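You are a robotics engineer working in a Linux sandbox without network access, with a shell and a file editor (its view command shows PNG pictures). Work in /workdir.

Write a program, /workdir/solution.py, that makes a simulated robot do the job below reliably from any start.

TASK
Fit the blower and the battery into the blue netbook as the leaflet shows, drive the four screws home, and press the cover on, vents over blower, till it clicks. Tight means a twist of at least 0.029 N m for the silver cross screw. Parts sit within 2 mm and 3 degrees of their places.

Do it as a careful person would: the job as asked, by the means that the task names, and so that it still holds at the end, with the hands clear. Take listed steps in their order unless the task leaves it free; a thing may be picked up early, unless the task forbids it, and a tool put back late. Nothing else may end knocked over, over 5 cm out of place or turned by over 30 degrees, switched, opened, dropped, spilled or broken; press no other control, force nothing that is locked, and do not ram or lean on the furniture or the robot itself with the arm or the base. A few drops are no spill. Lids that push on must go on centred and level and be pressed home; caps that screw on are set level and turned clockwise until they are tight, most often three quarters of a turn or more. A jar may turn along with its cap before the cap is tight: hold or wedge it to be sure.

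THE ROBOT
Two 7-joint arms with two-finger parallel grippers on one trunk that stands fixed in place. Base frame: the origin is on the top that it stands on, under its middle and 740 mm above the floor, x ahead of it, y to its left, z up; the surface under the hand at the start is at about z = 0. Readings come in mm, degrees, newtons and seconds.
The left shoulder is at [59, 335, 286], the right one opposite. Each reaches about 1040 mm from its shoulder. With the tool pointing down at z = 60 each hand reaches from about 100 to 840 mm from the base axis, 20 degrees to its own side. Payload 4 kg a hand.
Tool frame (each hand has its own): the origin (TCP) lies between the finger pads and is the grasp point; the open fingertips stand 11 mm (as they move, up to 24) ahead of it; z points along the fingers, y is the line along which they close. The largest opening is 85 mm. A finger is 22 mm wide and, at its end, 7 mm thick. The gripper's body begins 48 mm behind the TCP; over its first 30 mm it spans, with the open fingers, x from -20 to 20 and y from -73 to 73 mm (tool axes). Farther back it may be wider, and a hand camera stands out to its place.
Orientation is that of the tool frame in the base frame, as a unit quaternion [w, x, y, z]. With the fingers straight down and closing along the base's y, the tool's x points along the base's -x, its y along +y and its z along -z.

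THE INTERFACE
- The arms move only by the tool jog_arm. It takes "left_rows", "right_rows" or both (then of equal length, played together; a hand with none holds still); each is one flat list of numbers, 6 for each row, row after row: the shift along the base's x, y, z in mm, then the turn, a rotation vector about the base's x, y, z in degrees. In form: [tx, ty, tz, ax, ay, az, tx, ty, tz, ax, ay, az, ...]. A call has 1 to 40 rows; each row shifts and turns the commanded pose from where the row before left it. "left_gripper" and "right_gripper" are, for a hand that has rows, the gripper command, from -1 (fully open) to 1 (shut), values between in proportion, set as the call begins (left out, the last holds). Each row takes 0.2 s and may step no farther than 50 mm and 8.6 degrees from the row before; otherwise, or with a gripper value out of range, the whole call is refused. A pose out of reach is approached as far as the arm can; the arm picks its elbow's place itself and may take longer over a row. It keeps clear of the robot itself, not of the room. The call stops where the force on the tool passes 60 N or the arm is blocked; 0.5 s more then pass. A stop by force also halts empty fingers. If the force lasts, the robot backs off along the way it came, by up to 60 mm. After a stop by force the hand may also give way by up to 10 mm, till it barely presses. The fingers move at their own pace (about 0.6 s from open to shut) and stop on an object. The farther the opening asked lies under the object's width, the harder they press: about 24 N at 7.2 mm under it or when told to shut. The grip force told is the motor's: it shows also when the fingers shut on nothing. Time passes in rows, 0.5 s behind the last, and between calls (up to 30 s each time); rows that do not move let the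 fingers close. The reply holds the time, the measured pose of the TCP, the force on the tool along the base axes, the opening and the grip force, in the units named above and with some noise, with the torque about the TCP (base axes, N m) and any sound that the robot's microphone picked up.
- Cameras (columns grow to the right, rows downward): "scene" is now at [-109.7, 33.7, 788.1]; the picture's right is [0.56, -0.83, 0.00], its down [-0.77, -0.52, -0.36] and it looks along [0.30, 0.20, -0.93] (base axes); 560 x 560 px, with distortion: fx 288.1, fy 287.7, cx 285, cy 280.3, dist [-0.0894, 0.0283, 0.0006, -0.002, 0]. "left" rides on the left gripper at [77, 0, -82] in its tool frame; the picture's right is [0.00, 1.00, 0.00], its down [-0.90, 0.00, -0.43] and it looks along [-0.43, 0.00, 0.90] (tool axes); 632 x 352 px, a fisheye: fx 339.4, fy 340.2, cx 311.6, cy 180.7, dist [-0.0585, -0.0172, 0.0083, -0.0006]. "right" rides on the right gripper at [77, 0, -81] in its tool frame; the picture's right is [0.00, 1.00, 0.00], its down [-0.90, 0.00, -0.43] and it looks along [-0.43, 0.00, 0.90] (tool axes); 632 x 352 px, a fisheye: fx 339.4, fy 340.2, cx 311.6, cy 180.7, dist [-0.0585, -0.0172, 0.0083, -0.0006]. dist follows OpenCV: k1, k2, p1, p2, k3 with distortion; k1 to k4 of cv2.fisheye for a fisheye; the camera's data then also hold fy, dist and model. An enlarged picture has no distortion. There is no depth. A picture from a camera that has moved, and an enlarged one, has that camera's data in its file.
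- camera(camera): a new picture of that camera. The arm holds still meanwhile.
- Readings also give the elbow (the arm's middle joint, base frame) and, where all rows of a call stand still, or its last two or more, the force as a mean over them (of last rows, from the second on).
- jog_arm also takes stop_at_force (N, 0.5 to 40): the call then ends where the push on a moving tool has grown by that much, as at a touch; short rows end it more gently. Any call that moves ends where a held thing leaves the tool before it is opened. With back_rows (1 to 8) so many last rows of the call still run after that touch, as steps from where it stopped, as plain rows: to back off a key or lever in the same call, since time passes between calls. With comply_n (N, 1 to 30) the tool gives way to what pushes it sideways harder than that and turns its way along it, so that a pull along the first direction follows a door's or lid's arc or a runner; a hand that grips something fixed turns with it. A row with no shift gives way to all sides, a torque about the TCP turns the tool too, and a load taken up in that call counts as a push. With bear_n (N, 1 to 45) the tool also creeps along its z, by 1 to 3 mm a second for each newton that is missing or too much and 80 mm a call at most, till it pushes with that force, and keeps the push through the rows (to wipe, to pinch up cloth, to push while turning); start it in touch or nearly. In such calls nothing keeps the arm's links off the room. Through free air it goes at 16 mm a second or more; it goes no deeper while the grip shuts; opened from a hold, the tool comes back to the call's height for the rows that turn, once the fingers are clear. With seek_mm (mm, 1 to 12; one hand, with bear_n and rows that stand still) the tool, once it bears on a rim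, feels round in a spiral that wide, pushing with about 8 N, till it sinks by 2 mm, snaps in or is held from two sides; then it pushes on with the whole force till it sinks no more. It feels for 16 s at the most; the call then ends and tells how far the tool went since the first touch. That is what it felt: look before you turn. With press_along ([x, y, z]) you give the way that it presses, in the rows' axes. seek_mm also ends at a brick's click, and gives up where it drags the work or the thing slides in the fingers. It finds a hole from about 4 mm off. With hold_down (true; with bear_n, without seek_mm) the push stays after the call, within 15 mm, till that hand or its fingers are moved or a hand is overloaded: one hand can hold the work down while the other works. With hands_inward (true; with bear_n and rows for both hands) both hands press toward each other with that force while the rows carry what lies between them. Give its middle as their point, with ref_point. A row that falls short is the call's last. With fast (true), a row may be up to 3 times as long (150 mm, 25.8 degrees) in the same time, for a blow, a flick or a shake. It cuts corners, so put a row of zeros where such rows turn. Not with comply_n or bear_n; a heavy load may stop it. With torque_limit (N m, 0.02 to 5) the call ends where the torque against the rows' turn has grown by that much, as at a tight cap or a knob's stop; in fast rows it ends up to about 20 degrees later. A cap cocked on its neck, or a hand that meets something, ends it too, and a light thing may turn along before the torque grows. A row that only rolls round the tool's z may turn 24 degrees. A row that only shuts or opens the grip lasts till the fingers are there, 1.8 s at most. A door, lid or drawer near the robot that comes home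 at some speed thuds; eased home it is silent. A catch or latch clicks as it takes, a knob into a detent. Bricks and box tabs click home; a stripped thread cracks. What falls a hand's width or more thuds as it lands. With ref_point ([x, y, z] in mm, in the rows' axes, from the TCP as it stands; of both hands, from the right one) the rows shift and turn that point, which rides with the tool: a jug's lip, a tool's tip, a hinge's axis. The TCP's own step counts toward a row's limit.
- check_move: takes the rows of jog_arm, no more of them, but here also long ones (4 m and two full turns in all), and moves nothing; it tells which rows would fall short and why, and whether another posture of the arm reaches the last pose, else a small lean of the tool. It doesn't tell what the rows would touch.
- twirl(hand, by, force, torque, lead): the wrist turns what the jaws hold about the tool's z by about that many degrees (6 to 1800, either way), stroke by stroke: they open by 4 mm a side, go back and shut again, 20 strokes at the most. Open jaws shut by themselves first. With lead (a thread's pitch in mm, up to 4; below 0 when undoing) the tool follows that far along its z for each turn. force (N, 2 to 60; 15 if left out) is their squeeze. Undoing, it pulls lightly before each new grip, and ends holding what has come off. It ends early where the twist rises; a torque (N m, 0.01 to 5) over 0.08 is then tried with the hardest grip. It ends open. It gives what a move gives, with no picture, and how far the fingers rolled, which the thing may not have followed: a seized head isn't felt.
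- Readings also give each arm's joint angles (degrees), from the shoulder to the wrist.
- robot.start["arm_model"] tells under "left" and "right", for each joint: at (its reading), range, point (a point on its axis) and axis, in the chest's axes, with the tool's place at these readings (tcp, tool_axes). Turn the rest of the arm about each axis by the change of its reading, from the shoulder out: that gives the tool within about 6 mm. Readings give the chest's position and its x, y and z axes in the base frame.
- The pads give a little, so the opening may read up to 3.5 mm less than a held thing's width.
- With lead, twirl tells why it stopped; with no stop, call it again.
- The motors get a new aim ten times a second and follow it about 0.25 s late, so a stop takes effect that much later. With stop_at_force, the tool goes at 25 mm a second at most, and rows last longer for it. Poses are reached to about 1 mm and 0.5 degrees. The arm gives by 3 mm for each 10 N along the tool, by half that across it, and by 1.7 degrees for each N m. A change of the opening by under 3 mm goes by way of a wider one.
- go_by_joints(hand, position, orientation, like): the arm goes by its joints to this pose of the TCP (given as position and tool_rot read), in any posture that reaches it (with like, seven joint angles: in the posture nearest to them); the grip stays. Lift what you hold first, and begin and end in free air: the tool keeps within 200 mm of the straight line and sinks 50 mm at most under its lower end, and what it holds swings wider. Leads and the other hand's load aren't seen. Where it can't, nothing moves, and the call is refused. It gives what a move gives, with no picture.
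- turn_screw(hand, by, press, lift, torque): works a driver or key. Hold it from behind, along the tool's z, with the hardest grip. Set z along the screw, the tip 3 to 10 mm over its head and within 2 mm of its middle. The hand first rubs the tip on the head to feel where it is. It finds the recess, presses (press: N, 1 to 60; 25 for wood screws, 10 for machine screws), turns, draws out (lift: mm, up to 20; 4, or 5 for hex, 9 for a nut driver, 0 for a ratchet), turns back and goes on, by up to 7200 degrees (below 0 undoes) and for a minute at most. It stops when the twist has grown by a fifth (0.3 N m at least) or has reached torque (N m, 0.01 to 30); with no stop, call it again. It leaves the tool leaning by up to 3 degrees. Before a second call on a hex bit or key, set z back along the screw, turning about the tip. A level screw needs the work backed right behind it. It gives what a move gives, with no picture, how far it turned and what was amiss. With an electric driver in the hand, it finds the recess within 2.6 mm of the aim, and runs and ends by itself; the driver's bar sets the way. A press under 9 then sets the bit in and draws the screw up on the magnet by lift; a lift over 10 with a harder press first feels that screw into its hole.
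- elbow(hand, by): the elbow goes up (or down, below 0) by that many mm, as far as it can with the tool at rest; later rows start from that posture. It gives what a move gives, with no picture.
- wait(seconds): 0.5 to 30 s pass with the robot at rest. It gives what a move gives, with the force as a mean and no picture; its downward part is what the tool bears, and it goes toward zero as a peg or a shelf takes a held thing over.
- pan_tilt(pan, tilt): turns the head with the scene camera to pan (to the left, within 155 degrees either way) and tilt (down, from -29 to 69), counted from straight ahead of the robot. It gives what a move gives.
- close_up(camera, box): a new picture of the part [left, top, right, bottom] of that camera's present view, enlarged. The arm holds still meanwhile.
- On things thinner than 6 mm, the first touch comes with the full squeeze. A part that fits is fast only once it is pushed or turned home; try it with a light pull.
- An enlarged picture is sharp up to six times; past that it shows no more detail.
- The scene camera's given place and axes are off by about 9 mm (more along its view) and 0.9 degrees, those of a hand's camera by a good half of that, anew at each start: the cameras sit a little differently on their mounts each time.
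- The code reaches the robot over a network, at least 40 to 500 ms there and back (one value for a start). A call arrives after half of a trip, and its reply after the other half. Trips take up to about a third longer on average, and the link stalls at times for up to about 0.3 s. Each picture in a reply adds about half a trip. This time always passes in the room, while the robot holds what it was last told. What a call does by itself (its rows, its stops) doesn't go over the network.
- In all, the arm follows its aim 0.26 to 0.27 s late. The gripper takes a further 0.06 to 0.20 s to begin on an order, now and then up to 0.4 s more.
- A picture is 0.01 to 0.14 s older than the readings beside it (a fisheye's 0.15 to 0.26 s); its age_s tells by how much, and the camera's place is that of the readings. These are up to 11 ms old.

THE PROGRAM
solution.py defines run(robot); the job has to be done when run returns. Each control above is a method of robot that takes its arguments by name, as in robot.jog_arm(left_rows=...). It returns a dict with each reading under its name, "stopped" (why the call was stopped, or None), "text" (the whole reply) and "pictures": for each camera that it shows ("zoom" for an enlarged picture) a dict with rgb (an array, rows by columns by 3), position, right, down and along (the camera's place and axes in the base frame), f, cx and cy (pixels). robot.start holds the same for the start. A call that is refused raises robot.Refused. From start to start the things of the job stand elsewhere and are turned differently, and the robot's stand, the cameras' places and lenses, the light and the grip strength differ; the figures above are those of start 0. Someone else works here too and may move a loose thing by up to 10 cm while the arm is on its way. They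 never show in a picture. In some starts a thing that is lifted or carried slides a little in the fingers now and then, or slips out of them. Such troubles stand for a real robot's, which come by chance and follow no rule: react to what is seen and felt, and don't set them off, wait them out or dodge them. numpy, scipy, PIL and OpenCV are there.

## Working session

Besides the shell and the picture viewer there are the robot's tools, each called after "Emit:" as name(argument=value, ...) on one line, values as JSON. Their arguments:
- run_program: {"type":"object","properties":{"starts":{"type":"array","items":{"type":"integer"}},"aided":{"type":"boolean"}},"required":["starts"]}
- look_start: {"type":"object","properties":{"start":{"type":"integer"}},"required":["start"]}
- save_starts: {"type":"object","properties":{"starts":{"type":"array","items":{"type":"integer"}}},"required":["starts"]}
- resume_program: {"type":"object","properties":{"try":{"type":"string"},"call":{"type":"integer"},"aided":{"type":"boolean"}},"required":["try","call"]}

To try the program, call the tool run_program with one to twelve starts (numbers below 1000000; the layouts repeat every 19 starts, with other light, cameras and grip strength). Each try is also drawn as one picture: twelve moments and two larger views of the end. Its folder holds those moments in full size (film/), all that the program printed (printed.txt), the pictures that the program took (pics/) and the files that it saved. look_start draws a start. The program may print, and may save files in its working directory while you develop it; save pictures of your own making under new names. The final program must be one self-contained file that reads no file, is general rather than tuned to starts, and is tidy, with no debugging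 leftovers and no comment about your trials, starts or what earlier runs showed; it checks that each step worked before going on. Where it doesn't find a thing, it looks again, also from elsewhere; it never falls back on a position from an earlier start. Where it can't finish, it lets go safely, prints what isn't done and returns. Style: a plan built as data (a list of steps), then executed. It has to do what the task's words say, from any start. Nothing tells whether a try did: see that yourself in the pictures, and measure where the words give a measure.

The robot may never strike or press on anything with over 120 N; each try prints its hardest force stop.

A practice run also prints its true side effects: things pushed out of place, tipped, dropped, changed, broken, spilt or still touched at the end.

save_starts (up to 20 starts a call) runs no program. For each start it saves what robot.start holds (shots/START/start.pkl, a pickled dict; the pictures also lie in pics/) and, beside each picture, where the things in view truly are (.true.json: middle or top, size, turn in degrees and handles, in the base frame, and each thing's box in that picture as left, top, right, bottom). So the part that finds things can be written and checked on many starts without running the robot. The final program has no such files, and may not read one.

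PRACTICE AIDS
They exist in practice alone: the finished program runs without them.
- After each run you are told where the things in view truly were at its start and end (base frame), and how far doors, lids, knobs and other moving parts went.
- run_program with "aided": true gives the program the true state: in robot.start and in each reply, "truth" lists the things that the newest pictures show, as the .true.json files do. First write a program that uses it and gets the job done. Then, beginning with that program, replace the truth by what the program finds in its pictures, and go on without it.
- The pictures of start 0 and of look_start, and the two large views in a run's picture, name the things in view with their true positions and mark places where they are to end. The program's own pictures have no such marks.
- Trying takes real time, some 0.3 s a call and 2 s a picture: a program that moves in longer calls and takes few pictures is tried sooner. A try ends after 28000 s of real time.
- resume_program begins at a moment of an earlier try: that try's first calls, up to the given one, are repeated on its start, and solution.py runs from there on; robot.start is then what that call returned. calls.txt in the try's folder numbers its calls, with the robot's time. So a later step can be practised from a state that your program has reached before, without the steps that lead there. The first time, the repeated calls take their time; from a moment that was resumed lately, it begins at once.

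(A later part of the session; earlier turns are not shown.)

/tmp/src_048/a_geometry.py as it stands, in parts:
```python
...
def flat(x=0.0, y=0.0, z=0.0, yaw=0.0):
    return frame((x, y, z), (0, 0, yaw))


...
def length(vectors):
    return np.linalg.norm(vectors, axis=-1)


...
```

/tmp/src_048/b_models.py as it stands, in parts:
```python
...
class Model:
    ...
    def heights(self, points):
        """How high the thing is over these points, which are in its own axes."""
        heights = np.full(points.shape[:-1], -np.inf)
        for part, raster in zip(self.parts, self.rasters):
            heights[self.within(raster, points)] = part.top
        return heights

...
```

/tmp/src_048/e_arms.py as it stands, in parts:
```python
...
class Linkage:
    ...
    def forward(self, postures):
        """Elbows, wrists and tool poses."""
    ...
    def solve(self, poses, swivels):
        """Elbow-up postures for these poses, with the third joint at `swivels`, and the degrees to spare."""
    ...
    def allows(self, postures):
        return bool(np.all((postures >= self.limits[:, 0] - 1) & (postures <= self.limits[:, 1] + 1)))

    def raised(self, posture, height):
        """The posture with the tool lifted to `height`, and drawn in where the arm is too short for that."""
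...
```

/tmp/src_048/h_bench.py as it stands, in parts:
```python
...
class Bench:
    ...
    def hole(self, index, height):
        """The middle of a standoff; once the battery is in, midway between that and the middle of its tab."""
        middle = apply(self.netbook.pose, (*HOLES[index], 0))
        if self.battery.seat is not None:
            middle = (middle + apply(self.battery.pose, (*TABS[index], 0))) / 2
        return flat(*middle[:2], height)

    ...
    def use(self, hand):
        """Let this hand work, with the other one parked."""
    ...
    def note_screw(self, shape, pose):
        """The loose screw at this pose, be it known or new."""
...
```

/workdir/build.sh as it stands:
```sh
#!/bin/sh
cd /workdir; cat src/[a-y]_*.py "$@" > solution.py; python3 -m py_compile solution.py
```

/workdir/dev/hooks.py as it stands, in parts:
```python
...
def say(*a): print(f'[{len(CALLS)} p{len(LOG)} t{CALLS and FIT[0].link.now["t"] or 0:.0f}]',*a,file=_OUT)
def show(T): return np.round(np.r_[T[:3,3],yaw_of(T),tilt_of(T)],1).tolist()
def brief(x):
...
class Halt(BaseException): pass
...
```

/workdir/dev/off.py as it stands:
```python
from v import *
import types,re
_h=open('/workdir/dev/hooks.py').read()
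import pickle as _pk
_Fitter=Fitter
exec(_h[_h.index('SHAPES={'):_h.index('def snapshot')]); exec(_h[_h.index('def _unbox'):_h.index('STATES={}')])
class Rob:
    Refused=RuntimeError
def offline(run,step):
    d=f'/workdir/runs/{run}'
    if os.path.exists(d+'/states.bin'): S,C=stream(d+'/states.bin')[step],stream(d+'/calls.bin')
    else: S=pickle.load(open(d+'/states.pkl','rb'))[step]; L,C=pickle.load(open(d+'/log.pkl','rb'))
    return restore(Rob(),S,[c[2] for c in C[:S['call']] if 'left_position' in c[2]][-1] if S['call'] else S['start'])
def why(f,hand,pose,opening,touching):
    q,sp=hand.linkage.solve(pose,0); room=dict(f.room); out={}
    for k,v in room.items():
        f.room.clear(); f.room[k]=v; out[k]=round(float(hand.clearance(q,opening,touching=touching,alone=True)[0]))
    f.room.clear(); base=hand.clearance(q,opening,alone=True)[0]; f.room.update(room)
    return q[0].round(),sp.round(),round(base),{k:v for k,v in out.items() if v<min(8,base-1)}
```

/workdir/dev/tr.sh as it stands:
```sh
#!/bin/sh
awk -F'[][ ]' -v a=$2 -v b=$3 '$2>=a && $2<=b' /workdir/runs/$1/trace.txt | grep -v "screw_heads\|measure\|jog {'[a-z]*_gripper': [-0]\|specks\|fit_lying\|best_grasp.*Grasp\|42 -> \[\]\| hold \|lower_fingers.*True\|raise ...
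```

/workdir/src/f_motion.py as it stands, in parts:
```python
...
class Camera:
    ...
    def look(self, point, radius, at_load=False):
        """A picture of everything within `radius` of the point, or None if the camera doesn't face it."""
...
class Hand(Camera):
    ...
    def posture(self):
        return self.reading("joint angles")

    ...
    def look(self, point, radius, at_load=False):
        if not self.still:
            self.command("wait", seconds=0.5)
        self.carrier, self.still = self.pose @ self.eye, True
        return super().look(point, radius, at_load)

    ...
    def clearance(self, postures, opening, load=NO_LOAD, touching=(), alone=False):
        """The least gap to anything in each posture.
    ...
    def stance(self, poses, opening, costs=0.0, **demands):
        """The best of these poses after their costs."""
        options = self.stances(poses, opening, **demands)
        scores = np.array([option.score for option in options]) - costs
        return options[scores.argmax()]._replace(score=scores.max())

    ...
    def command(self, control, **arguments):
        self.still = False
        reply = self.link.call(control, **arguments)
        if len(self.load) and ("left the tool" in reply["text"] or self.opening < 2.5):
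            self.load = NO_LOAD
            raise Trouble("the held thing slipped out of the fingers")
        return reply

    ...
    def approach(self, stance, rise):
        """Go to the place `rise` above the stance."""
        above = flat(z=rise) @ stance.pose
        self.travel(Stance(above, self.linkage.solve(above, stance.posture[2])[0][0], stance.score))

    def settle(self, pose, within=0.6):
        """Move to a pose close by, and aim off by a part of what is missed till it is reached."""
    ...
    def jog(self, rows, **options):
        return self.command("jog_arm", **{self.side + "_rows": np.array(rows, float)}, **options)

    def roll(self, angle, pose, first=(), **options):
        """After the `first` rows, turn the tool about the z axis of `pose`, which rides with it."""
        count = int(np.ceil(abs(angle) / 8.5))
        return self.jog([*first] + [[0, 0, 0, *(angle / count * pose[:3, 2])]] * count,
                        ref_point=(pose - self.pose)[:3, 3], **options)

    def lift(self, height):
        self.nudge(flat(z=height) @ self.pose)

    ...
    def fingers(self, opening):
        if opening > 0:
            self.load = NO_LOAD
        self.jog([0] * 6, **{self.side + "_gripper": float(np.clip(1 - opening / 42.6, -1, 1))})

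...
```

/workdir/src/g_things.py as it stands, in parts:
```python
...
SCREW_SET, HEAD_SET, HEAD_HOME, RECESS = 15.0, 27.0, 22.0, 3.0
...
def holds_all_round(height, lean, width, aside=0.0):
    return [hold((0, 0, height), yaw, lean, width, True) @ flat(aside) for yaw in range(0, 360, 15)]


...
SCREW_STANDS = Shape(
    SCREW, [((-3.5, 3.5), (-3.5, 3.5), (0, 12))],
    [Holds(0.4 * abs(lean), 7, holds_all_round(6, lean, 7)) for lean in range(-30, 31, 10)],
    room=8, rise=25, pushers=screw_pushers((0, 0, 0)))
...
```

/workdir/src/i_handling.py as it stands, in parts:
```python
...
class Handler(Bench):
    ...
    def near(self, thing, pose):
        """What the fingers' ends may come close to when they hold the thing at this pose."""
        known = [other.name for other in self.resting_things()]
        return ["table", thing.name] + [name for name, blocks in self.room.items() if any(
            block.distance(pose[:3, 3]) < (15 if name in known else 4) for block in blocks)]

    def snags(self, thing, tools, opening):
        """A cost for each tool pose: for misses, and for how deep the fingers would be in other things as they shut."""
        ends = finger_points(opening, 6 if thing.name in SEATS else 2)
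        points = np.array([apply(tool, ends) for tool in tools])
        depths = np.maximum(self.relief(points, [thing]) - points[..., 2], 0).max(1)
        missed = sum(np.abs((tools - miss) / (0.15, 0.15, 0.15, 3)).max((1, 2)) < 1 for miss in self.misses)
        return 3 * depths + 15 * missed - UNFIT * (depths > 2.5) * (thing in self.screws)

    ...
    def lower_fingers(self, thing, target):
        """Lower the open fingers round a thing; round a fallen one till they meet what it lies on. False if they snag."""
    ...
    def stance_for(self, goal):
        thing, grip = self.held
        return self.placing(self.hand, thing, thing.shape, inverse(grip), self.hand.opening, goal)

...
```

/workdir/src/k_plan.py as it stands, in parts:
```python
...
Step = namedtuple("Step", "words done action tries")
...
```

```bash
cd /workdir; for s in 121 122 124; do echo "== $s"; grep -E "DROP|TROUBLE|CRASH|push_out|!!|TRUE (green|blue netbook \[|screwdriver)" runs/054_start$s/trace.txt | grep -v "test drop" | cut -c1-170 | head -60; done
```

```text
== 121
[92 p33 t163] TROUBLE Trouble("the screwdriver can't be brought to its place as it is held")
[117 p38 t202] TROUBLE Trouble("the screwdriver can't be brought to its place as it is held")
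[173 p47 t315] DROP [307.1, 98.9, 78.0, 0.0, 0.0]
[173 p47 t316]    TRUE green cross screwdriver [322.0, -46.0, 11.0] 57.0 90 
[174 p47 t316]    !! go_by_joints heard: thud
[193 p52 t356]    TRUE green cross screwdriver [320.0, -48.0, 17.0] 57.0 90 
[209 p53 t389]    TRUE green cross screwdriver [379.0, -123.0, 16.0] 57.0 90 
[210 p53 t390]    TRUE green cross screwdriver [379.0, -123.0, 74.0] 57.0 90 
[211 p53 t393]    TRUE green cross screwdriver [446.0, -17.0, 152.0] -4.0 44 
[214 p54 t401]    TRUE green cross screwdriver [411.0, -31.0, 124.0] 122.0 70 
[241 p58 t453]    TRUE green cross screwdriver [306.0, 135.0, 42.0] -96.0 68 
[242 p58 t453] DROP [308.1, 164.0, 77.7, -0.0, 0.0]
[242 p58 t456]    TRUE green cross screwdriver [305.0, 142.0, 32.0] -87.0 89 
[257 p61 t485]    TRUE green cross screwdriver [305.0, 142.0, 37.0] -88.0 89 
[258 p61 t487]    TRUE green cross screwdriver [305.0, 142.0, 95.0] -84.0 89 
[259 p61 t487]    !! REFUSED go_by_joints go_by_joints was refused: it found no way there; nothing moved right from [54.0, 30.0, 6.0, 124.0, 82.0, -22.0, -52.0] to [62.0,
[259 p61 t487]    !! REFUSED go_by_joints go_by_joints was refused: it found no way there; nothing moved right from [54.0, 30.0, 6.0, 124.0, 82.0, -22.0, -52.0] to [58.0,
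[259 p61 t489]    TRUE green cross screwdriver [308.0, 173.0, 114.0] 155.0 89 
[260 p61 t491]    TRUE green cross screwdriver [300.0, 195.0, 130.0] 144.0 84 
[261 p61 t494]    TRUE green cross screwdriver [244.0, 218.0, 147.0] 123.0 58 
[262 p61 t496]    TRUE green cross screwdriver [448.0, -12.0, 159.0] 80.0 47 
[265 p62 t503]    TRUE green cross screwdriver [392.0, -35.0, 114.0] -103.0 66 
[297 p66 t576]    !! jog_arm heard: thud
[297 p66 t576] DROP [370.5, 46.0, 78.0, 0.3, 0.1]
[297 p66 t578]    TRUE green cross screwdriver [355.0, 46.0, 11.0] 171.0 90 
[310 p69 t614]    TRUE green cross screwdriver [354.0, 42.0, 11.0] 114.0 90 
[311 p69 t616]    TRUE green cross screwdriver [354.0, 42.0, 17.0] 116.0 90 
[330 p70 t666]    TRUE green cross screwdriver [339.0, 535.0, 16.0] 169.0 90 
[331 p70 t669]    TRUE green cross screwdriver [339.0, 535.0, 74.0] -159.0 90 
[332 p70 t671]    TRUE green cross screwdriver [341.0, 542.0, 120.0] -169.0 90 
[333 p70 t673]    TRUE green cross screwdriver [407.0, 338.0, 130.0] 37.0 86 
[334 p70 t675]    TRUE green cross screwdriver [344.0, 139.0, 137.0] -7.0 76 
[335 p70 t677]    TRUE green cross screwdriver [379.0, 50.0, 148.0] -22.0 69 
[336 p70 t680]    TRUE green cross screwdriver [387.0, -55.0, 161.0] -33.0 58 
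[339 p71 t686]    TRUE green cross screwdriver [326.0, 3.0, 83.0] 37.0 58 
[366 p75 t734]    TRUE green cross screwdriver [237.0, 232.0, 25.0] 84.0 90 
[367 p75 t734]    !! jog_arm heard: thud
[367 p75 t734] DROP [288.3, 254.6, 77.8, 0.2, 0.1]
[380 p78 t763]    TRUE green cross screwdriver [237.0, 235.0, 27.0] 84.0 90 
[381 p78 t764]    TRUE blue netbook [285.0, 297.0, 13.0] -90.0 0 
[391 p79 t786]    TRUE green cross screwdriver [238.0, 233.0, 29.0] 82.0 90 
[392 p79 t787]    TRUE blue netbook [285.0, 294.0, 13.0] -89.0 0 
[393 p79 t788]    TRUE green cross screwdriver [238.0, 226.0, 25.0] 77.0 91 
[402 p80 t808]    TRUE green cross screwdriver [238.0, 228.0, 29.0] -88.0 90 
[402 p80 t808]    TRUE blue netbook [285.0, 291.0, 13.0] -89.0 0 
[406 p80 t812]   push_out screwdriver -> False
[415 p81 t832]    TRUE green cross screwdriver [237.0, 223.0, 25.0] -100.0 91 
[424 p82 t851]    TRUE green cross screwdriver [237.0, 225.0, 28.0] -100.0 90 
[424 p82 t851]    TRUE blue netbook [284.0, 287.0, 13.0] -89.0 0 
[426 p82 t854]    TRUE green cross screwdriver [237.0, 219.0, 25.0] -102.0 90 
[428 p82 t855] TROUBLE Trouble('the screwdriver could not be gripped') at pick < retrieve_driver
[440 p84 t880]    TRUE blue netbook [283.0, 283.0, 13.0] -89.0 0 
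[442 p84 t883]    TRUE green cross screwdriver [236.0, 216.0, 25.0] -105.0 90 
[451 p85 t904]    TRUE blue netbook [282.0, 279.0, 13.0] -89.0 0 
[453 p85 t906]    TRUE green cross screwdriver [235.0, 213.0, 25.0] 79.0 91 
[462 p86 t925]    TRUE green cross screwdriver [236.0, 217.0, 28.0] 78.0 90 
[463 p86 t926]    TRUE blue netbook [282.0, 275.0, 13.0] -89.0 0 
[464 p86 t927]    TRUE green cross screwdriver [235.0, 210.0, 25.0] 77.0 90 
[466 p86 t928]   push_out screwdriver -> False
[474 p87 t947]    TRUE green cross screwdriver [234.0, 211.0, 29.0] 78.0 89 
== 122
[100 p33 t207]    TRUE green cross screwdriver [247.0, 138.0, 20.0] -40.0 95 
[101 p33 t207] DROP [299.4, 136.7, 78.4, 0.3, 0.0]
[101 p33 t209]    TRUE green cross screwdriver [243.0, 126.0, 11.0] 87.0 90 
[119 p36 t251]    TRUE green cross screwdriver [244.0, 134.0, 11.0] 90.0 90 
[120 p36 t253]    TRUE green cross screwdriver [244.0, 141.0, 13.0] 91.0 90 
[121 p36 t254]    TRUE green cross screwdriver [244.0, 129.0, 11.0] 91.0 90 
[145 p38 t296]   push_out screwdriver -> False
[182 p42 t395]    TRUE green cross screwdriver [245.0, 137.0, 14.0] 95.0 92 
[191 p42 t415]    TRUE green cross screwdriver [399.0, 545.0, 11.0] 95.0 90 
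[202 p43 t446]    TRUE green cross screwdriver [399.0, 546.0, 16.0] 95.0 90 
[203 p43 t454]    TRUE green cross screwdriver [398.0, 546.0, 74.0] 95.0 90 
[204 p43 t460]    TRUE green cross screwdriver [339.0, 702.0, 161.0] 99.0 82 
[205 p43 t463]    TRUE green cross screwdriver [323.0, 677.0, 274.0] 100.0 80 
[206 p43 t466]    TRUE green cross screwdriver [401.0, 554.0, 419.0] 96.0 91 
[207 p43 t470]    TRUE green cross screwdriver [501.0, 422.0, 458.0] 118.0 73 
[208 p43 t474]    TRUE green cross screwdriver [533.0, 225.0, 445.0] 137.0 41 
[209 p43 t479]    TRUE green cross screwdriver [441.0, -12.0, 410.0] 163.0 60 
[210 p43 t482]    TRUE green cross screwdriver [441.0, -11.0, 162.0] 163.0 61 
[213 p44 t488]    TRUE green cross screwdriver [415.0, 68.0, 97.0] 93.0 70 
[214 p44 t492]    TRUE green cross screwdriver [453.0, 75.0, 102.0] -33.0 55 
[215 p44 t496]    TRUE green cross screwdriver [390.0, -27.0, 11.0] -77.0 90 
[216 p44 t496]    !! go_by_joints heard: thud
[216 p44 t496]    !! go_by_joints stopped (left hand): the held thing left the tool; the commanded pose is now the measured one
[216 p44 t496] TROUBLE Trouble('the held thing slipped out of the fingers') at command < _cmded < go < hop < travel < approach < carry < stow_driver < retrieve_driver
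[222 p45 t505] TROUBLE Trouble('the screwdriver is not in its foot') at check_foot < recover
[288 p72 t644]    TRUE green cross screwdriver [390.0, -27.0, 17.0] -40.0 90 
[289 p72 t646]    TRUE green cross screwdriver [390.0, -27.0, 75.0] -43.0 90 
[290 p72 t647]    TRUE green cross screwdriver [392.0, -26.0, 101.0] -43.0 90 
[291 p72 t652]    TRUE green cross screwdriver [550.0, -8.0, 97.0] -138.0 62 
[292 p72 t655]    TRUE green cross screwdriver [520.0, -34.0, 154.0] -138.0 37 
[302 p74 t680]    TRUE green cross screwdriver [482.0, -3.0, 70.0] -180.0 2 
[323 p77 t714] DROP [285.2, 148.1, 78.4, 0.1, 0.0]
[323 p77 t718]    TRUE green cross screwdriver [219.0, 121.0, 11.0] 82.0 90 
[343 p80 t769]    TRUE green cross screwdriver [221.0, 121.0, 16.0] 82.0 90 
[344 p80 t771]    TRUE green cross screwdriver [220.0, 121.0, 74.0] 82.0 90 
[345 p80 t773]    TRUE green cross screwdriver [361.0, 73.0, 86.0] 13.0 67 
[346 p80 t776]    TRUE green cross screwdriver [530.0, -15.0, 154.0] -54.0 44 
[349 p81 t780]    TRUE green cross screwdriver [541.0, 24.0, 148.0] -59.0 38 
[350 p81 t782]    TRUE green cross screwdriver [588.0, -28.0, 161.0] -75.0 47 
[376 p85 t847]    TRUE green cross screwdriver [488.0, -6.0, 70.0] -136.0 0 
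[380 p85 t851] DROP [439.5, 48.6, 78.2, 0.1, 0.1]
[380 p85 t854]    TRUE green cross screwdriver [365.0, 2.0, 17.0] 106.0 96 
[381 p85 t854]    !! go_by_joints heard: thud
[394 p88 t885]    TRUE green cross screwdriver [366.0, 3.0, 23.0] 111.0 96 
[395 p88 t887]    TRUE green cross screwdriver [367.0, 2.0, 79.0] 109.0 96 
[396 p88 t890]    TRUE green cross screwdriver [371.0, 22.0, 105.0] -127.0 88 
[397 p88 t892]    TRUE green cross screwdriver [448.0, -23.0, 163.0] -80.0 59 
[400 p89 t896]    TRUE green cross screwdriver [449.0, -23.0, 215.0] -80.0 60 
[401 p89 t899]    TRUE green cross screwdriver [458.0, 13.0, 122.0] -73.0 60 
[402 p89 t902]    TRUE green cross screwdriver [489.0, -11.0, 88.0] -58.0 73 
[403 p89 t906]    TRUE green cross screwdriver [482.0, 23.0, 114.0] -7.0 53 
[414 p90 t949]    TRUE green cross screwdriver [443.0, 49.0, 89.0] 23.0 27 
[415 p90 t952]    TRUE green cross screwdriver [439.0, 42.0, 101.0] 27.0 47 
[416 p90 t955]    TRUE green cross screwdriver [506.0, -47.0, 221.0] 10.0 60 
[417 p90 t956]    TRUE green cross screwdriver [505.0, -47.0, 163.0] 10.0 60 
[420 p91 t963]    TRUE green cross screwdriver [480.0, -86.0, 118.0] -21.0 43 
[450 p95 t1026] TROUBLE Trouble('the held thing slipped out of the fingers')
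[451 p95 t1027]    !! go_by_joints stopped (left hand): the held thing left the tool; the commanded pose is now the measured one
[464 p98 t1047]    TRUE green cross screwdriver [476.0, -5.0, 79.0] -8.0 12 
[466 p98 t1049] TROUBLE Trouble("the screwdriver can't be brought to its place as it is held")
== 124
[93 p33 t181] TROUBLE Trouble("the screwdriver can't be brought to its place as it is held")
[133 p38 t245] DROP [375.6, -108.7, 77.6, 0.0, 0.0]
[133 p38 t247]    TRUE green cross screwdriver [297.0, -58.0, 11.0] 94.0 90 
[155 p43 t294]    TRUE green cross screwdriver [297.0, -61.0, 11.0] 95.0 90 
[156 p43 t296]    TRUE green cross screwdriver [298.0, -62.0, 15.0] 95.0 90 
[179 p45 t366]    TRUE green cross screwdriver [100.0, -84.0, 15.0] 95.0 90 
[180 p45 t368]    TRUE green cross screwdriver [100.0, -83.0, 72.0] 95.0 90 
[181 p45 t369]    TRUE green cross screwdriver [104.0, -87.0, 100.0] 95.0 90 
[182 p45 t372]    TRUE green cross screwdriver [179.0, -67.0, 98.0] 73.0 79 
[183 p45 t374]    TRUE green cross screwdriver [296.0, -75.0, 119.0] 47.0 68 
[184 p45 t377]    TRUE green cross screwdriver [433.0, -157.0, 162.0] 19.0 58 
[187 p46 t383]    TRUE green cross screwdriver [273.0, -196.0, 80.0] 41.0 45 
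[216 p50 t442]    TRUE green cross screwdriver [273.0, 204.0, 25.0] -27.0 87 
[217 p50 t442] DROP [236.7, 276.3, 78.4, 0.2, 0.2]
[217 p50 t445]    TRUE green cross screwdriver [363.0, 176.0, 22.0] -7.0 86 
[272 p75 t554]    TRUE green cross screwdriver [363.0, 175.0, 28.0] -5.0 85 
[273 p75 t555]    TRUE green cross screwdriver [363.0, 175.0, 86.0] -5.0 85 
[274 p75 t560]    TRUE green cross screwdriver [305.0, 170.0, 127.0] -78.0 49 
[275 p75 t563]    TRUE green cross screwdriver [440.0, -128.0, 148.0] -131.0 34 
[278 p76 t569]    TRUE green cross screwdriver [351.0, -149.0, 101.0] -12.0 43 
[289 p77 t613]    TRUE green cross screwdriver [357.0, -178.0, 149.0] 77.0 38 
[302 p79 t672]    TRUE green cross screwdriver [365.0, -183.0, 150.0] 92.0 37 
[332 p84 t729]    TRUE green cross screwdriver [227.0, 161.0, 21.0] 175.0 90 
[333 p84 t729] DROP [209.8, 113.6, 78.0, 0.1, 0.2]
[348 p87 t762]    TRUE green cross screwdriver [227.0, 160.0, 27.0] 175.0 90 
[349 p87 t763]    TRUE green cross screwdriver [227.0, 160.0, 85.0] 175.0 90 
[350 p87 t766]    TRUE green cross screwdriver [391.0, 41.0, 121.0] 157.0 63 
[351 p87 t769]    TRUE green cross screwdriver [435.0, -141.0, 162.0] 147.0 57 
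[354 p88 t775]    TRUE green cross screwdriver [311.0, -192.0, 76.0] -109.0 70 
[355 p88 t778]    TRUE green cross screwdriver [330.0, -246.0, 87.0] -40.0 44 
[382 p92 t830]    TRUE green cross screwdriver [224.0, 152.0, 38.0] 67.0 82 
[383 p92 t830] DROP [287.1, 139.1, 78.1, 0.3, 0.2]
[383 p92 t833]    TRUE green cross screwdriver [257.0, 132.0, 21.0] 63.0 90 
[398 p95 t861]    TRUE green cross screwdriver [257.0, 132.0, 26.0] 63.0 91 
[399 p95 t862]    TRUE green cross screwdriver [258.0, 132.0, 85.0] 63.0 91 
[400 p95 t865]    TRUE green cross screwdriver [378.0, 5.0, 122.0] 10.0 74 
[401 p95 t867]    TRUE green cross screwdriver [432.0, -152.0, 162.0] -49.0 58 
[404 p96 t868]    !! REFUSED go_by_joints go_by_joints was refused: it found no way there; nothing moved right from [32.0, 10.0, 3.0, 127.0, 8.0, 20.0, -130.0] to [57.0, 
[404 p96 t872]    TRUE green cross screwdriver [363.0, -181.0, 107.0] 49.0 81 
[405 p96 t875]    TRUE green cross screwdriver [345.0, -213.0, 97.0] 106.0 74 
[433 p100 t931]    TRUE green cross screwdriver [304.0, -29.0, 46.0] -113.0 72 
[434 p100 t931] DROP [346.8, -39.7, 78.2, -0.3, 0.0]
[434 p100 t934]    TRUE green cross screwdriver [330.0, -33.0, 32.0] -105.0 90 
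[446 p102 t960]    TRUE green cross screwdriver [331.0, -33.0, 36.0] -104.0 90 
[447 p102 t962]    TRUE green cross screwdriver [332.0, -34.0, 95.0] -104.0 90 
[448 p102 t964]    TRUE green cross screwdriver [357.0, -106.0, 95.0] -142.0 66 
[449 p102 t966]    TRUE green cross screwdriver [434.0, -148.0, 156.0] 175.0 44 
[452 p103 t968]    !! REFUSED go_by_joints go_by_joints was refused: it found no way there; nothing moved right from [34.0, 10.0, 4.0, 127.0, 7.0, 20.0, -130.0] to [53.0,
[452 p103 t972]    TRUE green cross screwdriver [391.0, -150.0, 123.0] -121.0 64 
[453 p103 t975]    TRUE green cross screwdriver [370.0, -157.0, 112.0] -62.0 61 
[482 p107 t1032]    TRUE green cross screwdriver [264.0, 137.0, 25.0] 116.0 88 
[483 p107 t1032] DROP [299.6, 153.5, 78.0, 0.0, 0.0]
[483 p107 t1034]    TRUE green cross screwdriver [251.0, 162.0, 20.0] 148.0 88 
[498 p110 t1067]    TRUE green cross screwdriver [251.0, 163.0, 25.0] 148.0 88 
[499 p110 t1069]    TRUE green cross screwdriver [251.0, 162.0, 84.0] 147.0 88 
[500 p110 t1073]    TRUE green cross screwdriver [361.0, 86.0, 114.0] 126.0 72 
[501 p110 t1076]    TRUE green cross screwdriver [409.0, -95.0, 158.0] 101.0 47 
[504 p111 t1080]    TRUE green cross screwdriver [306.0, -151.0, 102.0] 162.0 42 
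[533 p115 t1135]    TRUE green cross screwdriver [267.0, -59.0, 78.0] 157.0 140 
[534 p115 t1135] DROP [364.4, -70.7, 78.2, -0.2, 0.3]
```

```bash
cd /workdir/dev; grep -E "STEP" ../runs/054_start126/trace.txt | cut -c1-60 | sed -n 9,13p; cat src 2>/dev/null; cat ../src/e_arms.py; cat > t2.py <<'E'
from off import *
f=offline('054_start126',10)
hand=f.hand; print(hand.side,hand.posture,hand.load,f.held)
st=f.stance_for(flat(140,120,0,-0.2)); print(show(st.pose),st.posture,st.score)
above=flat(z=25)@st.pose; goal=hand.linkage.solve(above,st.posture[2])[0][0]; print(goal, hand.clearance([hand.posture,goal],hand.opening,hand.load))
for h in (0,25,50,85,130,180,250,350,450):
    ends=hand.linkage.forward([hand.posture,goal])[2][:,:3,3]
    up,down=[hand.linkage.raised(e,ends[:,2].min()+h) for e in (hand.posture,goal)]
    path=[hand.posture,up,down,goal]
    g=[hand.clearance(np.linspace(a,b,30),hand.opening,hand.load).min().round() for a,b in itertools.pairwise(path)]
    print(h,hand.linkage.allows(path),up.round(),down.round(),g)
E
python3 t2.py
```

```text
[203 p52 t394] STEP 8 stand stray screws on the table | scre
[212 p53 t420] STEP 9 stand stray screws on the table | scre
[230 p56 t452] STEP 10 raise the hand clear and empty it | s
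[231 p56 t484] STEP 11 raise the hand clear and empty it | s
[232 p56 t515] STEP 12 raise the hand clear and empty it | s

# ---------------------------------------------------------------- the robot's body

TRUNK = [box(flat(yaw=yaw), (-47, 47), (-28, 28), (0, 70)) for yaw in (0, 45, 90, 135)] + [
    box(flat(), (-70, 66), (-28, 28), (70, 112)),
    box(frame(turn=(0, -10.7, 0)), (-25, 25), (-25, 25), (100, 800)),
    box(flat(-150, 0, 830), (-90, 90), (-90, 90), (-90, 90))]
PARKED = (0, -25, 0, 45, 0, 60)
FINGER_BALLS = 10


def fingertips(opening):
    """How far the fingertips stand ahead of the TCP."""
    return np.sqrt(57.15 ** 2 - (opening / 2 - 5.4) ** 2) - 32.5


def hand_balls(opening):
    """Balls (x, y, z, radius) in tool axes that fill the hand, the fingers' ends first."""
    tip, y = fingertips(opening), opening / 2
    side = np.array([(-6, y + 3, tip - 5, 5), (6, y + 3, tip - 5, 5), (-4, y + 6, tip - 14, 7), (4, y + 6, tip - 14, 7),
                     (0, y + 7, tip - 26, 11), (0, y + 11, tip - 42, 16), (0, y + 13, tip - 62, 21),
                     (0, y / 2 + 24, -62, 25), (50, 20, -155, 32)])
    middle = [(85, 0, -92, 27), (-40, 0, -92, 26)] + [(0, 0, z, 43) for z in range(-88, -300, -42)]
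    return np.vstack([np.stack([side, side * (1, -1, 1, 1)], 1).reshape(-1, 4), middle])


def hand_outline(opening):
    """Corners of the blocks of the hand that its own camera sees."""
    tip, y = fingertips(opening), opening / 2
    side = [corners((-11.5, 11.5), (y - 0.3, y + 8), (tip - 40, tip + 0.7)),
            corners((-8, 8), (y, y + 17), (tip - 40, tip - 5)),
            corners((-20, 20), (y - 4, y + 30), (tip - 62, tip - 38)),
            np.vstack([corners((-20, 20), (y - 6, y + 34), (tip - 58,)), corners((-20, 20), (4, 75), (-60,))])]
    return side + [block * (1, -1, 1) for block in side] + [corners((-32, 30), (-70, 70), (-72, -50))]


def spin(angles, axis):
    return Rotation.from_rotvec(np.multiply.outer(angles, np.eye(3)[axis])).as_matrix()


class Linkage:
    """An arm as a chain of z and y joints. Postures are rows of seven joint angles."""

    def __init__(self, model, chest):
        points, axes = np.array(model["point"]) + chest, unit(np.array(model["axis"]))
        tcp, self.tool = np.array(model["tcp"]) + chest, np.array(model["tool_axes"]).T
        for joint in reversed(range(7)):
            undo = Rotation.from_rotvec(-np.radians(model["at"][joint]) * axes[joint]).as_matrix()
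            points[joint + 1:] = (points[joint + 1:] - points[joint]) @ undo.T + points[joint]
            axes[joint + 1:] = axes[joint + 1:] @ undo.T
            tcp, self.tool = undo @ (tcp - points[joint]) + points[joint], undo @ self.tool
        self.limits, self.signs = np.array(model["range"], float), np.sign(axes.sum(1))
        self.shoulder = np.r_[points[0, :2], points[1, 2]]
        self.upper, self.fore, self.hand = np.diff([*points[1::2, 2], tcp[2]])

    def forward(self, postures):
        """Elbows, wrists and tool poses."""
        angles = np.radians(np.atleast_2d(postures)) * self.signs
        turns = list(itertools.accumulate((spin(angles[:, j], 2 - j % 2) for j in range(7)), np.matmul))
        elbows = self.shoulder + self.upper * turns[1][..., 2]
        wrists = elbows + self.fore * turns[3][..., 2]
        poses = np.tile(np.eye(4), (len(angles), 1, 1))
        poses[:, :3, :3], poses[:, :3, 3] = turns[6] @ self.tool, wrists + self.hand * turns[6][..., 2]
        return elbows, wrists, poses

    def solve(self, poses, swivels):
        """Elbow-up postures for these poses, with the third joint at `swivels`, and the degrees to spare."""
        poses = np.reshape(poses, (-1, 4, 4))
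        x, y, z = (poses[:, :3, 3] - self.hand * poses[:, :3, 2] - self.shoulder).T
        cosine = (x * x + y * y + z * z - self.upper ** 2 - self.fore ** 2) / (2 * self.upper * self.fore)
        bend, swivel = np.arccos(np.clip(cosine, -1, 1)), np.radians(swivels) * self.signs[2] + 0 * x
        out, aside = self.fore * np.sin(bend) * np.array([np.cos(swivel), np.sin(swivel)])
        ahead = np.sqrt(np.maximum(x * x + y * y - aside ** 2, 0))
        first = [np.arctan2(y, x) - np.arctan2(aside, ahead),
                 np.arctan2(ahead, z) - np.arctan2(out, self.upper + self.fore * np.cos(bend)), swivel, bend]
        forearm = spin(first[0], 2) @ spin(first[1], 1) @ spin(swivel, 2) @ spin(bend, 1)
        rest = forearm.transpose(0, 2, 1) @ poses[:, :3, :3] @ self.tool.T
        way = np.where(rest[:, 0, 2] < 0, -1, 1)
        last = [np.arctan2(way * rest[:, 1, 2], way * rest[:, 0, 2]), way * np.arccos(np.clip(rest[:, 2, 2], -1, 1)),
                np.arctan2(way * rest[:, 2, 1], -way * rest[:, 2, 0])]
        postures = (np.degrees(np.stack(first + last, 1)) * self.signs + 180) % 360 - 180
        spare = np.minimum(postures - self.limits[:, 0], self.limits[:, 1] - postures)
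        spare[:, 3] = np.minimum(4 * spare[:, 3], postures[:, 3] - 8)
        return postures, np.where(ahead > 0, spare.min(1), -99)

    def allows(self, postures):
        return bool(np.all((postures >= self.limits[:, 0] - 1) & (postures <= self.limits[:, 1] + 1)))

    def raised(self, posture, height):
        """The posture with the tool lifted to `height`, and drawn in where the arm is too short for that."""
        _, (wrist,), (pose,) = self.forward(posture)
        lift = height - pose[2, 3]
        if lift < 5:
            return posture
        reach = wrist + (0, 0, lift) - self.shoulder
        most = np.sqrt(max((self.upper + self.fore - 12) ** 2 - reach[2] ** 2, 0))
        inward = reach[:2] * min(0, most / length(reach[:2]) - 1)
        (lifted,), (spare,) = self.solve(flat(*inward, lift) @ pose, posture[2])
        return lifted if spare > 0 and np.abs(lifted - posture).max() < 120 else posture

    def balls(self, postures, tool_balls):
        """Centres and radii of balls that fill the arm: five for the upper arm, five for the forearm, the rest."""
        elbows, wrists, poses = self.forward(postures)
        shares = np.linspace(0.2, 1, 5)[:, None]
        return (np.concatenate([self.shoulder + shares * (elbows - self.shoulder)[:, None],
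                                elbows[:, None] + shares * (wrists - elbows)[:, None],
                                tool_balls[:, :3] @ poses[:, :3, :3].transpose(0, 2, 1) + poses[:, None, :3, 3]], 1),
                np.r_[[52] * 5, [47] * 5, tool_balls[:, 3]])

    def post(self):
        """Centres and radii of balls that fill the arm's fixed part."""
        return np.linspace(self.shoulder * (1, 1, 0.05), self.shoulder, 8), np.full(8, 51.0)


def ball_gaps(centres, radii, others, other_radii):
    return (length(centres[:, :, None] - others) - radii[:, None] - other_radii).min((1, 2))

right [ 71.7  47.9   1.2  77.8  -1.1  54.6 -70.1] [[ -7.89   0.    23.49   3.5 ]
 [-12.88   0.    18.44   2.  ]
 [-11.74   0.    20.08   2.  ]] Held(thing=<v.Thing object at 0x7f1446cda150>, grip=array([[  0.57,  -0.  ,   0.82, -12.47],
       [ -0.  ,  -1.  ,   0.  ,   0.  ],
       [  0.82,  -0.  ,  -0.57,  23.04],
       [  0.  ,   0.  ,   0.  ,   1.  ]]))
[128.28 120.04  23.43  -0.2  125.  ] [ 141.71   73.69   50.     96.73    3.42   44.63 -114.37] 24.020293511127214
[ 141.65   70.18   50.     97.52    6.31   46.08 -114.64] [20.94 25.01]
0 True [ 72.  48.   1.  78.  -1.  55. -70.] [ 142.   70.   50.   98.    6.   46. -115.] [np.float64(21.0), np.float64(-71.0), np.float64(25.0)]
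25 True [ 72.  48.   1.  78.  -1.  55. -70.] [ 142.   67.   50.   98.    9.   48. -115.] [np.float64(21.0), np.float64(-76.0), np.float64(25.0)]
50 True [ 72.  46.   1.  77.  -1.  58. -70.] [ 142.   63.   50.   98.   12.   50. -115.] [np.float64(21.0), np.float64(-66.0), np.float64(25.0)]
85 True [ 72.  44.   1.  74.  -1.  62. -70.] [ 142.   59.   50.   98.   15.   53. -115.] [np.float64(21.0), np.float64(-64.0), np.float64(17.0)]
130 True [ 72.  41.   1.  71.  -1.  69. -70.] [ 142.   53.   50.   97.   19.   58. -114.] [np.float64(21.0), np.float64(-60.0), np.float64(2.0)]
180 True [ 72.  39.   1.  65.  -1.  76. -70.] [ 142.   47.   50.   95.   22.   63. -112.] [np.float64(21.0), np.float64(-60.0), np.float64(-14.0)]
250 True [ 72.  37.   1.  55.  -1.  88. -70.] [ 142.   40.   50.   90.   26.   72. -108.] [np.float64(21.0), np.float64(-62.0), np.float64(-36.0)]
350 True [ 71.  40.   1.  32.  -1. 109. -71.] [ 141.   33.   50.   80.   30.   85. -100.] [np.float64(21.0), np.float64(-66.0), np.float64(-63.0)]
450 True [ 72.  48.   1.  78.  -1.  55. -70.] [139.  30.  50.  64.  33.  97. -89.] [np.float64(21.0), np.float64(-61.0), np.float64(-69.0)]
```

```bash
cd /workdir; dev/tr.sh 054_start128 283 490 200 | grep -v "best_grasp screw . -> None" | head -90
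```

```text
[283 p56 t608]   take screw 2 -> True
[283 p56 t608] DROP AT [131. -45.] 32
[285 p56 t614]    TRUE silver cross screw [264, 16, 6] -119.0 180 
[286 p56 t614] DROP [240, 68.9, 57, -0, 0]
[286 p56 t614] TROUBLE Trouble('test drop')
[288 p56 t617] STEP 13 look for a missing screw | [('ST', 469.5, -118.5, 0.0), ('ST', 117.7, -125.4, 0.0)] {0: 27.0}
[297 p61 t626] STEP 14 drop test
[300 p62 t634]   screws_in p61 [262.7, 15.9, 0] 16 -> [[ON_ITS_HEAD [264.5, 15.7, 0, 0, 0]]]
[300 p62 t634] TROUBLE Trouble("the screw 6 doesn't rest as it seemed to")
[302 p62 t638] STEP 16 stand stray screws on the table | [('ST', 469.5, -118.5, 0.0), ('ST', 117.7, -125.4, 0.0), ('ON', 264.5, 15.7, 0.0)] {0: 27.0}
[305 p63 t641]   screws_in p62 [264.5, 15.7, 0] 16 -> [[ON_ITS_HEAD [264.6, 15.8, 0, 0, 0]]]
[305 p63 t641]   push_out screw 6 -> False
[308 p64 t646]   screws_in p63 [264.6, 15.8, 0] 16 -> [[ON_ITS_HEAD [264.5, 16, 0, 0, 0]]]
[308 p64 t646]   free_place screw 6 -> [140, -40, 0, 45, 0]
[314 p65 t665]   search NETBOOK [p64] -> Fit([289, 199.7, -6.8, -90.2, 0.3] 0.82 0.84)
[325 p69 t692]   search NETBOOK [p65] -> Fit([289.1, 199.5, -7.1, -90.1, 0.1] 0.93 0.82)
[325 p69 t692]   search NETBOOK [p66] -> Fit([284.8, 196.2, -7.3, -90.1, 0.1] 0.95 0.96)
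[325 p69 t692]   search NETBOOK [p67] -> Fit([280.9, 202.6, -7.2, -90.1, 0.1] 0.81 0.82)
[325 p69 t692]   search NETBOOK [p68] -> Fit([280.6, 198, -6.8, -90.1, 0] 0.95 0.89)
[329 p70 t702]   screws_in p69 [264.5, 16, 0] 16 -> [[ON_ITS_HEAD [264.1, 15.6, 0, 0, 0]]]
[337 p70 t732]   jog {'left_gripper': 1.0} [264.6, 23.3, 24.3, 89.8, 179.9] open 6.9 [-0.1, 0.7, 0.7] [0.03, -0.01, -0.02] 
[337 p70 t734]    TRUE silver cross screw [265, 15, 12] -119.0 180 
[339 p70 t736]   take screw 6 -> True
[343 p70 t747]    !! REFUSED go_by_joints go_by_joints was refused: it found no way there; nothing moved left from [102, 63, 2, 79, 26, 87, -158] to [102, 65, 2, 79, 26, 86, -159] [132, -48, 31]
[345 p70 t753]   feel [140, -40, 0, 45, 0] 8 -> -0.67
[345 p70 t755]    TRUE silver cross screw [136, -47, 3] 122.0 75 
[346 p70 t755]    !! REFUSED go_by_joints go_by_joints was refused: it found no way there; nothing moved left from [101, 66, 0, 78, 28, 86, -161] to [101, 63, 0, 79, 27, 87, -160] [132, -49, 48]
[350 p71 t762]   screws_in p70 [140.1, -40.6, 0] 16 -> [[LIES [135.5, -46.9, 0, 56.7, 0]]]
[358 p71 t792]    TRUE silver cross screw [135, -47, 4] 134.0 84 
[359 p71 t792]   jog {'left_gripper': 1.0} [144.6, -33, 24.3, -123.3, 131.1] open 7.1 [-0.1, 0.5, 0.4] [-0.03, 0.04, -0.03] 
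[359 p71 t794]    TRUE silver cross screw [135, -47, 10] 134.0 84 
[361 p71 t796]   take screw 6 -> True
[362 p71 t803]    !! REFUSED go_by_joints go_by_joints was refused: it found no way there; nothing moved left from [37, 32, -17, 141, 61, -15, 54] to [42, 14, -26, 143, 47, 15, 94] [210, 71, 110]
[371 p71 t828]   feel [160, 40, 0, 0, 0] 8 -> 0.24
[371 p71 t830]    TRUE silver cross screw [163, 42, 3] 128.0 75 
[373 p71 t832] STEP 17 drop test
[378 p72 t842]   screws_in p71 [160.1, 39.8, 0] 16 -> [[LIES [163.6, 41.9, 0, 38.8, 0]]]
[378 p72 t842] TROUBLE Trouble("the screw 6 doesn't rest as it seemed to")
[380 p72 t846] STEP 19 stand stray screws on the table | [('ST', 469.5, -118.5, 0.0), ('ST', 117.7, -125.4, 0.0), ('LI', 163.6, 41.9, 0.0)] {0: 27.0}
[383 p73 t850]   screws_in p72 [163.6, 41.9, 0] 16 -> []
[386 p74 t855]   screws_in p73 [163.6, 41.9, 0] 16 -> []
[389 p75 t862]   screws_in p74 [163.6, 41.9, 0] 16 -> [[LIES [163.7, 42.1, 0, 43.4, 0]]]
[392 p76 t867]   screws_in p75 [163.7, 42.1, 0] 16 -> [[LIES [163.3, 42.8, 0, 43.1, 0]]]
[400 p76 t889]    TRUE silver cross screw [155, 27, 3] -94.0 75 
[401 p76 t889]   jog {'left_gripper': 1.0} [175, 54.2, 26, -136.6, 131] open 0.0 [-0.2, 0.1, -0.4] [-0.03, 0.01, -0.03] 
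[403 p76 t892]   take screw 6 -> False
[409 p77 t903]   screws_in p76 [163.3, 42.8, 0] 16 -> [[LIES [154.8, 28, 0, 176.9, 0]]]
[409 p77 t903]   free_place screw 6 -> [140, 100, 0, 176.9, 0]
[412 p78 t908]   screws_in p77 [154.8, 28, 0] 16 -> [[LIES [155, 26.7, 0, -168.9, 0]]]
[418 p78 t930]   jog {'left_gripper': 1.0} [152.1, 25.8, 24.2, 11, 179.9] open 7.3 [0.2, -0.3, 0.2] [-0.01, -0.04, -0.02] 
[418 p78 t932]    TRUE silver cross screw [155, 27, 9] -84.0 81 
[420 p78 t934]   take screw 6 -> True
[423 p78 t941]   feel [140, 100, 0, 176.9, 0] 8 -> -0.72
[428 p79 t952]   screws_in p78 [140.2, 99.5, 0] 16 -> []
[431 p80 t957]   screws_in p79 [140.2, 99.5, 0] 16 -> [[LIES [141.3, 100.5, 0, 174.6, 0]]]
[433 p80 t972]    !! REFUSED go_by_joints go_by_joints was refused: it found no way there; nothing moved left from [88, 34, -33, 145, 41, 40, -32] to [133, 49, 0, 138, 57, 51, 173] [124, 102, 73]
[434 p80 t979]    !! REFUSED go_by_joints go_by_joints was refused: it found no way there; nothing moved left from [108, 42, -18, 141, 50, 47, 69] to [133, 49, 0, 138, 57, 51, 173] [124, 102, 73]
[435 p80 t983]    !! REFUSED go_by_joints go_by_joints was refused: it found no way there; nothing moved left from [118, 46, -12, 140, 55, 51, 119] to [133, 49, 0, 138, 57, 51, 173] [124, 102, 73]
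[435 p80 t983]    !! REFUSED go_by_joints go_by_joints was refused: it found no way there; nothing moved left from [118, 46, -12, 140, 55, 51, 119] to [125, 48, -6, 139, 56, 51, 146] [124, 120, 63]
[435 p80 t983]    !! REFUSED go_by_joints go_by_joints was refused: it found no way there; nothing moved left from [118, 46, -12, 140, 55, 51, 119] to [121, 47, -9, 139, 56, 51, 132] [122, 129, 59]
[436 p80 t987]    !! REFUSED go_by_joints go_by_joints was refused: it found no way there; nothing moved left from [113, 49, -21, 139, 59, 58, 124] to [125, 48, -6, 139, 56, 51, 146] [124, 120, 63]
[436 p80 t987] TROUBLE Stuck('go_by_joints was refused: it found no way there; nothing moved') at call < _called < command < _cmded < go < hop < hop < hop < hop < hop < travel < approach < take < pick
[438 p80 t991] STEP 21 stand stray screws on the table | [('ST', 469.5, -118.5, 0.0), ('ST', 117.7, -125.4, 0.0), ('LI', 141.3, 100.5, 0.0)] {0: 27.0}
[444 p81 t1007]   screws_in p80 [141.3, 100.5, 0] 16 -> [[LIES [141.3, 100.9, 0, 169.1, 0]]]
[447 p82 t1012]   screws_in p81 [141.3, 100.9, 0] 16 -> [[LIES [141.1, 100.8, 0, 173.2, 0]]]
[450 p82 t1022]    !! REFUSED go_by_joints go_by_joints was refused: it found no way there; nothing moved left from [102, 29, 26, 145, 32, 40, 91] to [134, 49, 0, 139, 58, 50, 171] [124, 103, 73]
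[451 p82 t1026]    !! REFUSED go_by_joints go_by_joints was refused: it found no way there; nothing moved left from [114, 38, 8, 142, 48, 47, 128] to [134, 49, 0, 139, 58, 50, 171] [124, 103, 73]
[452 p82 t1029]    !! REFUSED go_by_joints go_by_joints was refused: it found no way there; nothing moved left from [120, 44, -0, 141, 55, 51, 147] to [134, 49, 0, 139, 58, 50, 171] [124, 103, 73]
[452 p82 t1029]    !! REFUSED go_by_joints go_by_joints was refused: it found no way there; nothing moved left from [120, 44, -0, 141, 55, 51, 147] to [127, 46, -0, 140, 57, 51, 159] [149, 117, 84]
[453 p82 t1033]    !! REFUSED go_by_joints go_by_joints was refused: it found no way there; nothing moved left from [104, 52, -31, 139, 63, 72, 146] to [134, 49, 0, 139, 58, 50, 171] [124, 103, 73]
[453 p82 t1033]    !! REFUSED go_by_joints go_by_joints was refused: it found no way there; nothing moved left from [104, 52, -31, 139, 63, 72, 146] to [119, 50, -16, 139, 61, 61, 159] [139, 114, 75]
[453 p82 t1033] TROUBLE Stuck('go_by_joints was refused: it found no way there; nothing moved') at call < _called < command < _cmded < go < hop < hop < hop < hop < hop < travel < approach < take < pic
[455 p82 t1037] STEP 23 stand stray screws on the table | [('ST', 469.5, -118.5, 0.0), ('ST', 117.7, -125.4, 0.0), ('LI', 141.1, 100.8, 0.0)] {0: 27.0}
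[460 p83 t1049]   screws_in p82 [141.1, 100.8, 0] 16 -> [[LIES [141.4, 100.8, 0, 172.7, 0]]]
[463 p84 t1054]   screws_in p83 [141.4, 100.8, 0] 16 -> [[LIES [141.4, 100.3, 0, -174.2, 0]]]
[472 p84 t1092]   jog {'left_gripper': 1.0} [124.7, 98.8, 24.3, 5.6, 130.9] open 7.3 [-0.3, -0.2, -0.5] [-0.02, -0.01, 0.01] 
[474 p84 t1095]   take screw 6 -> True
[476 p84 t1104]    !! REFUSED go_by_joints go_by_joints was refused: it found no way there; nothing moved left from [78, 37, -37, 145, 40, 47, -176] to [81, 34, 0, 117, 9, 54, 9] [138, 84, 78]
[481 p84 t1124]   feel [140, 100, 0, 172.7, 0] 8 -> -0.62
[483 p84 t1127] STEP 24 drop test
[486 p85 t1136]   screws_in p84 [140.2, 99.9, 0] 16 -> [[STANDS [139.8, 99.4, 0, 0, 0]]]
```

```bash
cd /workdir; cat > dev/r.py <<'E'
RESUME=('054_start123',5); LIMIT=4
def _exp(f):
    index=0
    pose=f.hole(index,SCREW_SET); f.heights.pop(index); s=f.note_screw(SCREW_STANDS,pose)
    tools=pose@np.array(holds_all_round(6,0,7))
    sts={h:h.stance(tools,15,f.snags(s,tools,15),touching=f.near(s,pose),rise=25) for h in f.hands.values()}
    hand=max(sts,key=lambda h:sts[h].score); st=sts[hand]; say(hand.side,brief(st)); f.use(hand)
    hand.fingers(15); hand.approach(st,25)
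    def tr():
        hand.look(s.middle,20); return [(t['centre'],t['yaw']) for t in TRUTH[0] if 'silver' in t['name'] and length(np.array(t['centre'][:2])-pose[:2,3])<20]
    say(tr())
    f.lower_fingers(s,st.pose); hand.fingers(0)
    for k in range(9):
        z=hand.pose[2,3]; r=hand.jog([[0,0,1.5,0,0,0]]*4,stop_at_force=3)
        say('pull',k,round(hand.pose[2,3]-z,1),hand.opening,r[hand.side+'_contact_force'],(r['stopped'] or '')[:20],hand.posture.round(),tr())
        if not r['stopped']: break
        if k:
            hand.fingers(15); hand.settle(st.pose); hand.fingers(0)
        if k<6:
            r=hand.roll(40,s.pose,torque_limit=0.15); say(r['stopped'],r[hand.side+'_torque'])
        else:
            r=hand.command('twirl',hand=hand.side,by=-360 if k<8 else 360,lead=-0.5,force=15); say('twirl',r['stopped'],r.get('turned'),r['text'].splitlines()[-1][:300])
            if hand.opening>8: hand.fingers(0)
    if r['stopped']: hand.fingers(15)
    hand.lift(20); say(tr())
    raise Halt()
_mp=make_plan
def make_plan(f):
    _mp(f); return [Step('exp',lambda:False,lambda:_exp(f),1)]
E
./build.sh dev/hooks.py dev/r.py
```

```text
(no output)
```

Emit:
resume_program(try="054_start123", call=141, aided=true)

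```text
start 123: the program ran to its end; ended at 442 s after 67 calls; force stops 0; side effects: nb screw is still touched; picture: runs/055_start123/film.png
truly, at the start (base frame, mm): netbook blower middle [332.0, -416.0, 4.0], turned -170.0 degrees; flat netbook battery middle [290.0, -208.0, 17.0], turned 0.0 degrees; silver cross screw middle [293.0, -290.0, 6.0], turned 127.0 degrees; silver cross screw middle [130.0, -159.0, 6.0], turned -174.0 degrees; silver cross screw middle [348.0, -266.0, 6.0], turned -69.0 degrees; silver cross screw middle [219.0, -442.0, 6.0], turned -132.0 degrees; blue netbook cover middle [317.0, 408.0, 22.0], turned -33.0 degrees; green cross screwdriver middle [384.0, -334.0, 70.0], turned -86.0 degrees; leaflet middle [536.0, -69.0, 133.0], turned -92.0 degrees; screwdriver foot middle [383.0, -334.0, 20.0], turned -86.0 degrees; leaflet middle [479.0, -700.0, 133.0], turned -90.0 degrees; new case fan middle [220.0, -500.0, 5.0], turned -90.0 degrees; screw rail middle [200.0, -335.0, 9.0], turned -90.0 degrees; blue netbook middle [285.0, 0.0, 13.0], turned -90.0 degrees; mini computer lid middle [265.0, -670.0, 63.0], turned -90.0 degrees; mini computer middle [265.0, -670.0, 29.0], turned -90.0 degrees
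truly, at the end (base frame, mm): netbook blower middle [328.0, 86.0, 14.0], turned -90.0 degrees; flat netbook battery middle [242.0, 1.0, 15.0], turned -90.0 degrees; silver cross screw middle [293.0, -290.0, 6.0], turned 127.0 degrees; silver cross screw middle [224.0, 107.0, 51.0], turned -15.0 degrees; silver cross screw middle [348.0, -266.0, 6.0], turned -69.0 degrees; silver cross screw middle [219.0, -442.0, 6.0], turned -132.0 degrees; blue netbook cover middle [317.0, 408.0, 22.0], turned -33.0 degrees; blue netbook middle [284.0, 0.0, 13.0], turned -90.0 degrees; cover rest middle [247.0, 356.0, 10.0], turned 79.0 degrees; battery rest middle [290.0, -215.0, 6.0], turned 0.0 degrees; leaflet middle [536.0, -69.0, 133.0], turned -92.0 degrees; screw rail middle [200.0, -335.0, 9.0], turned -90.0 degrees
```

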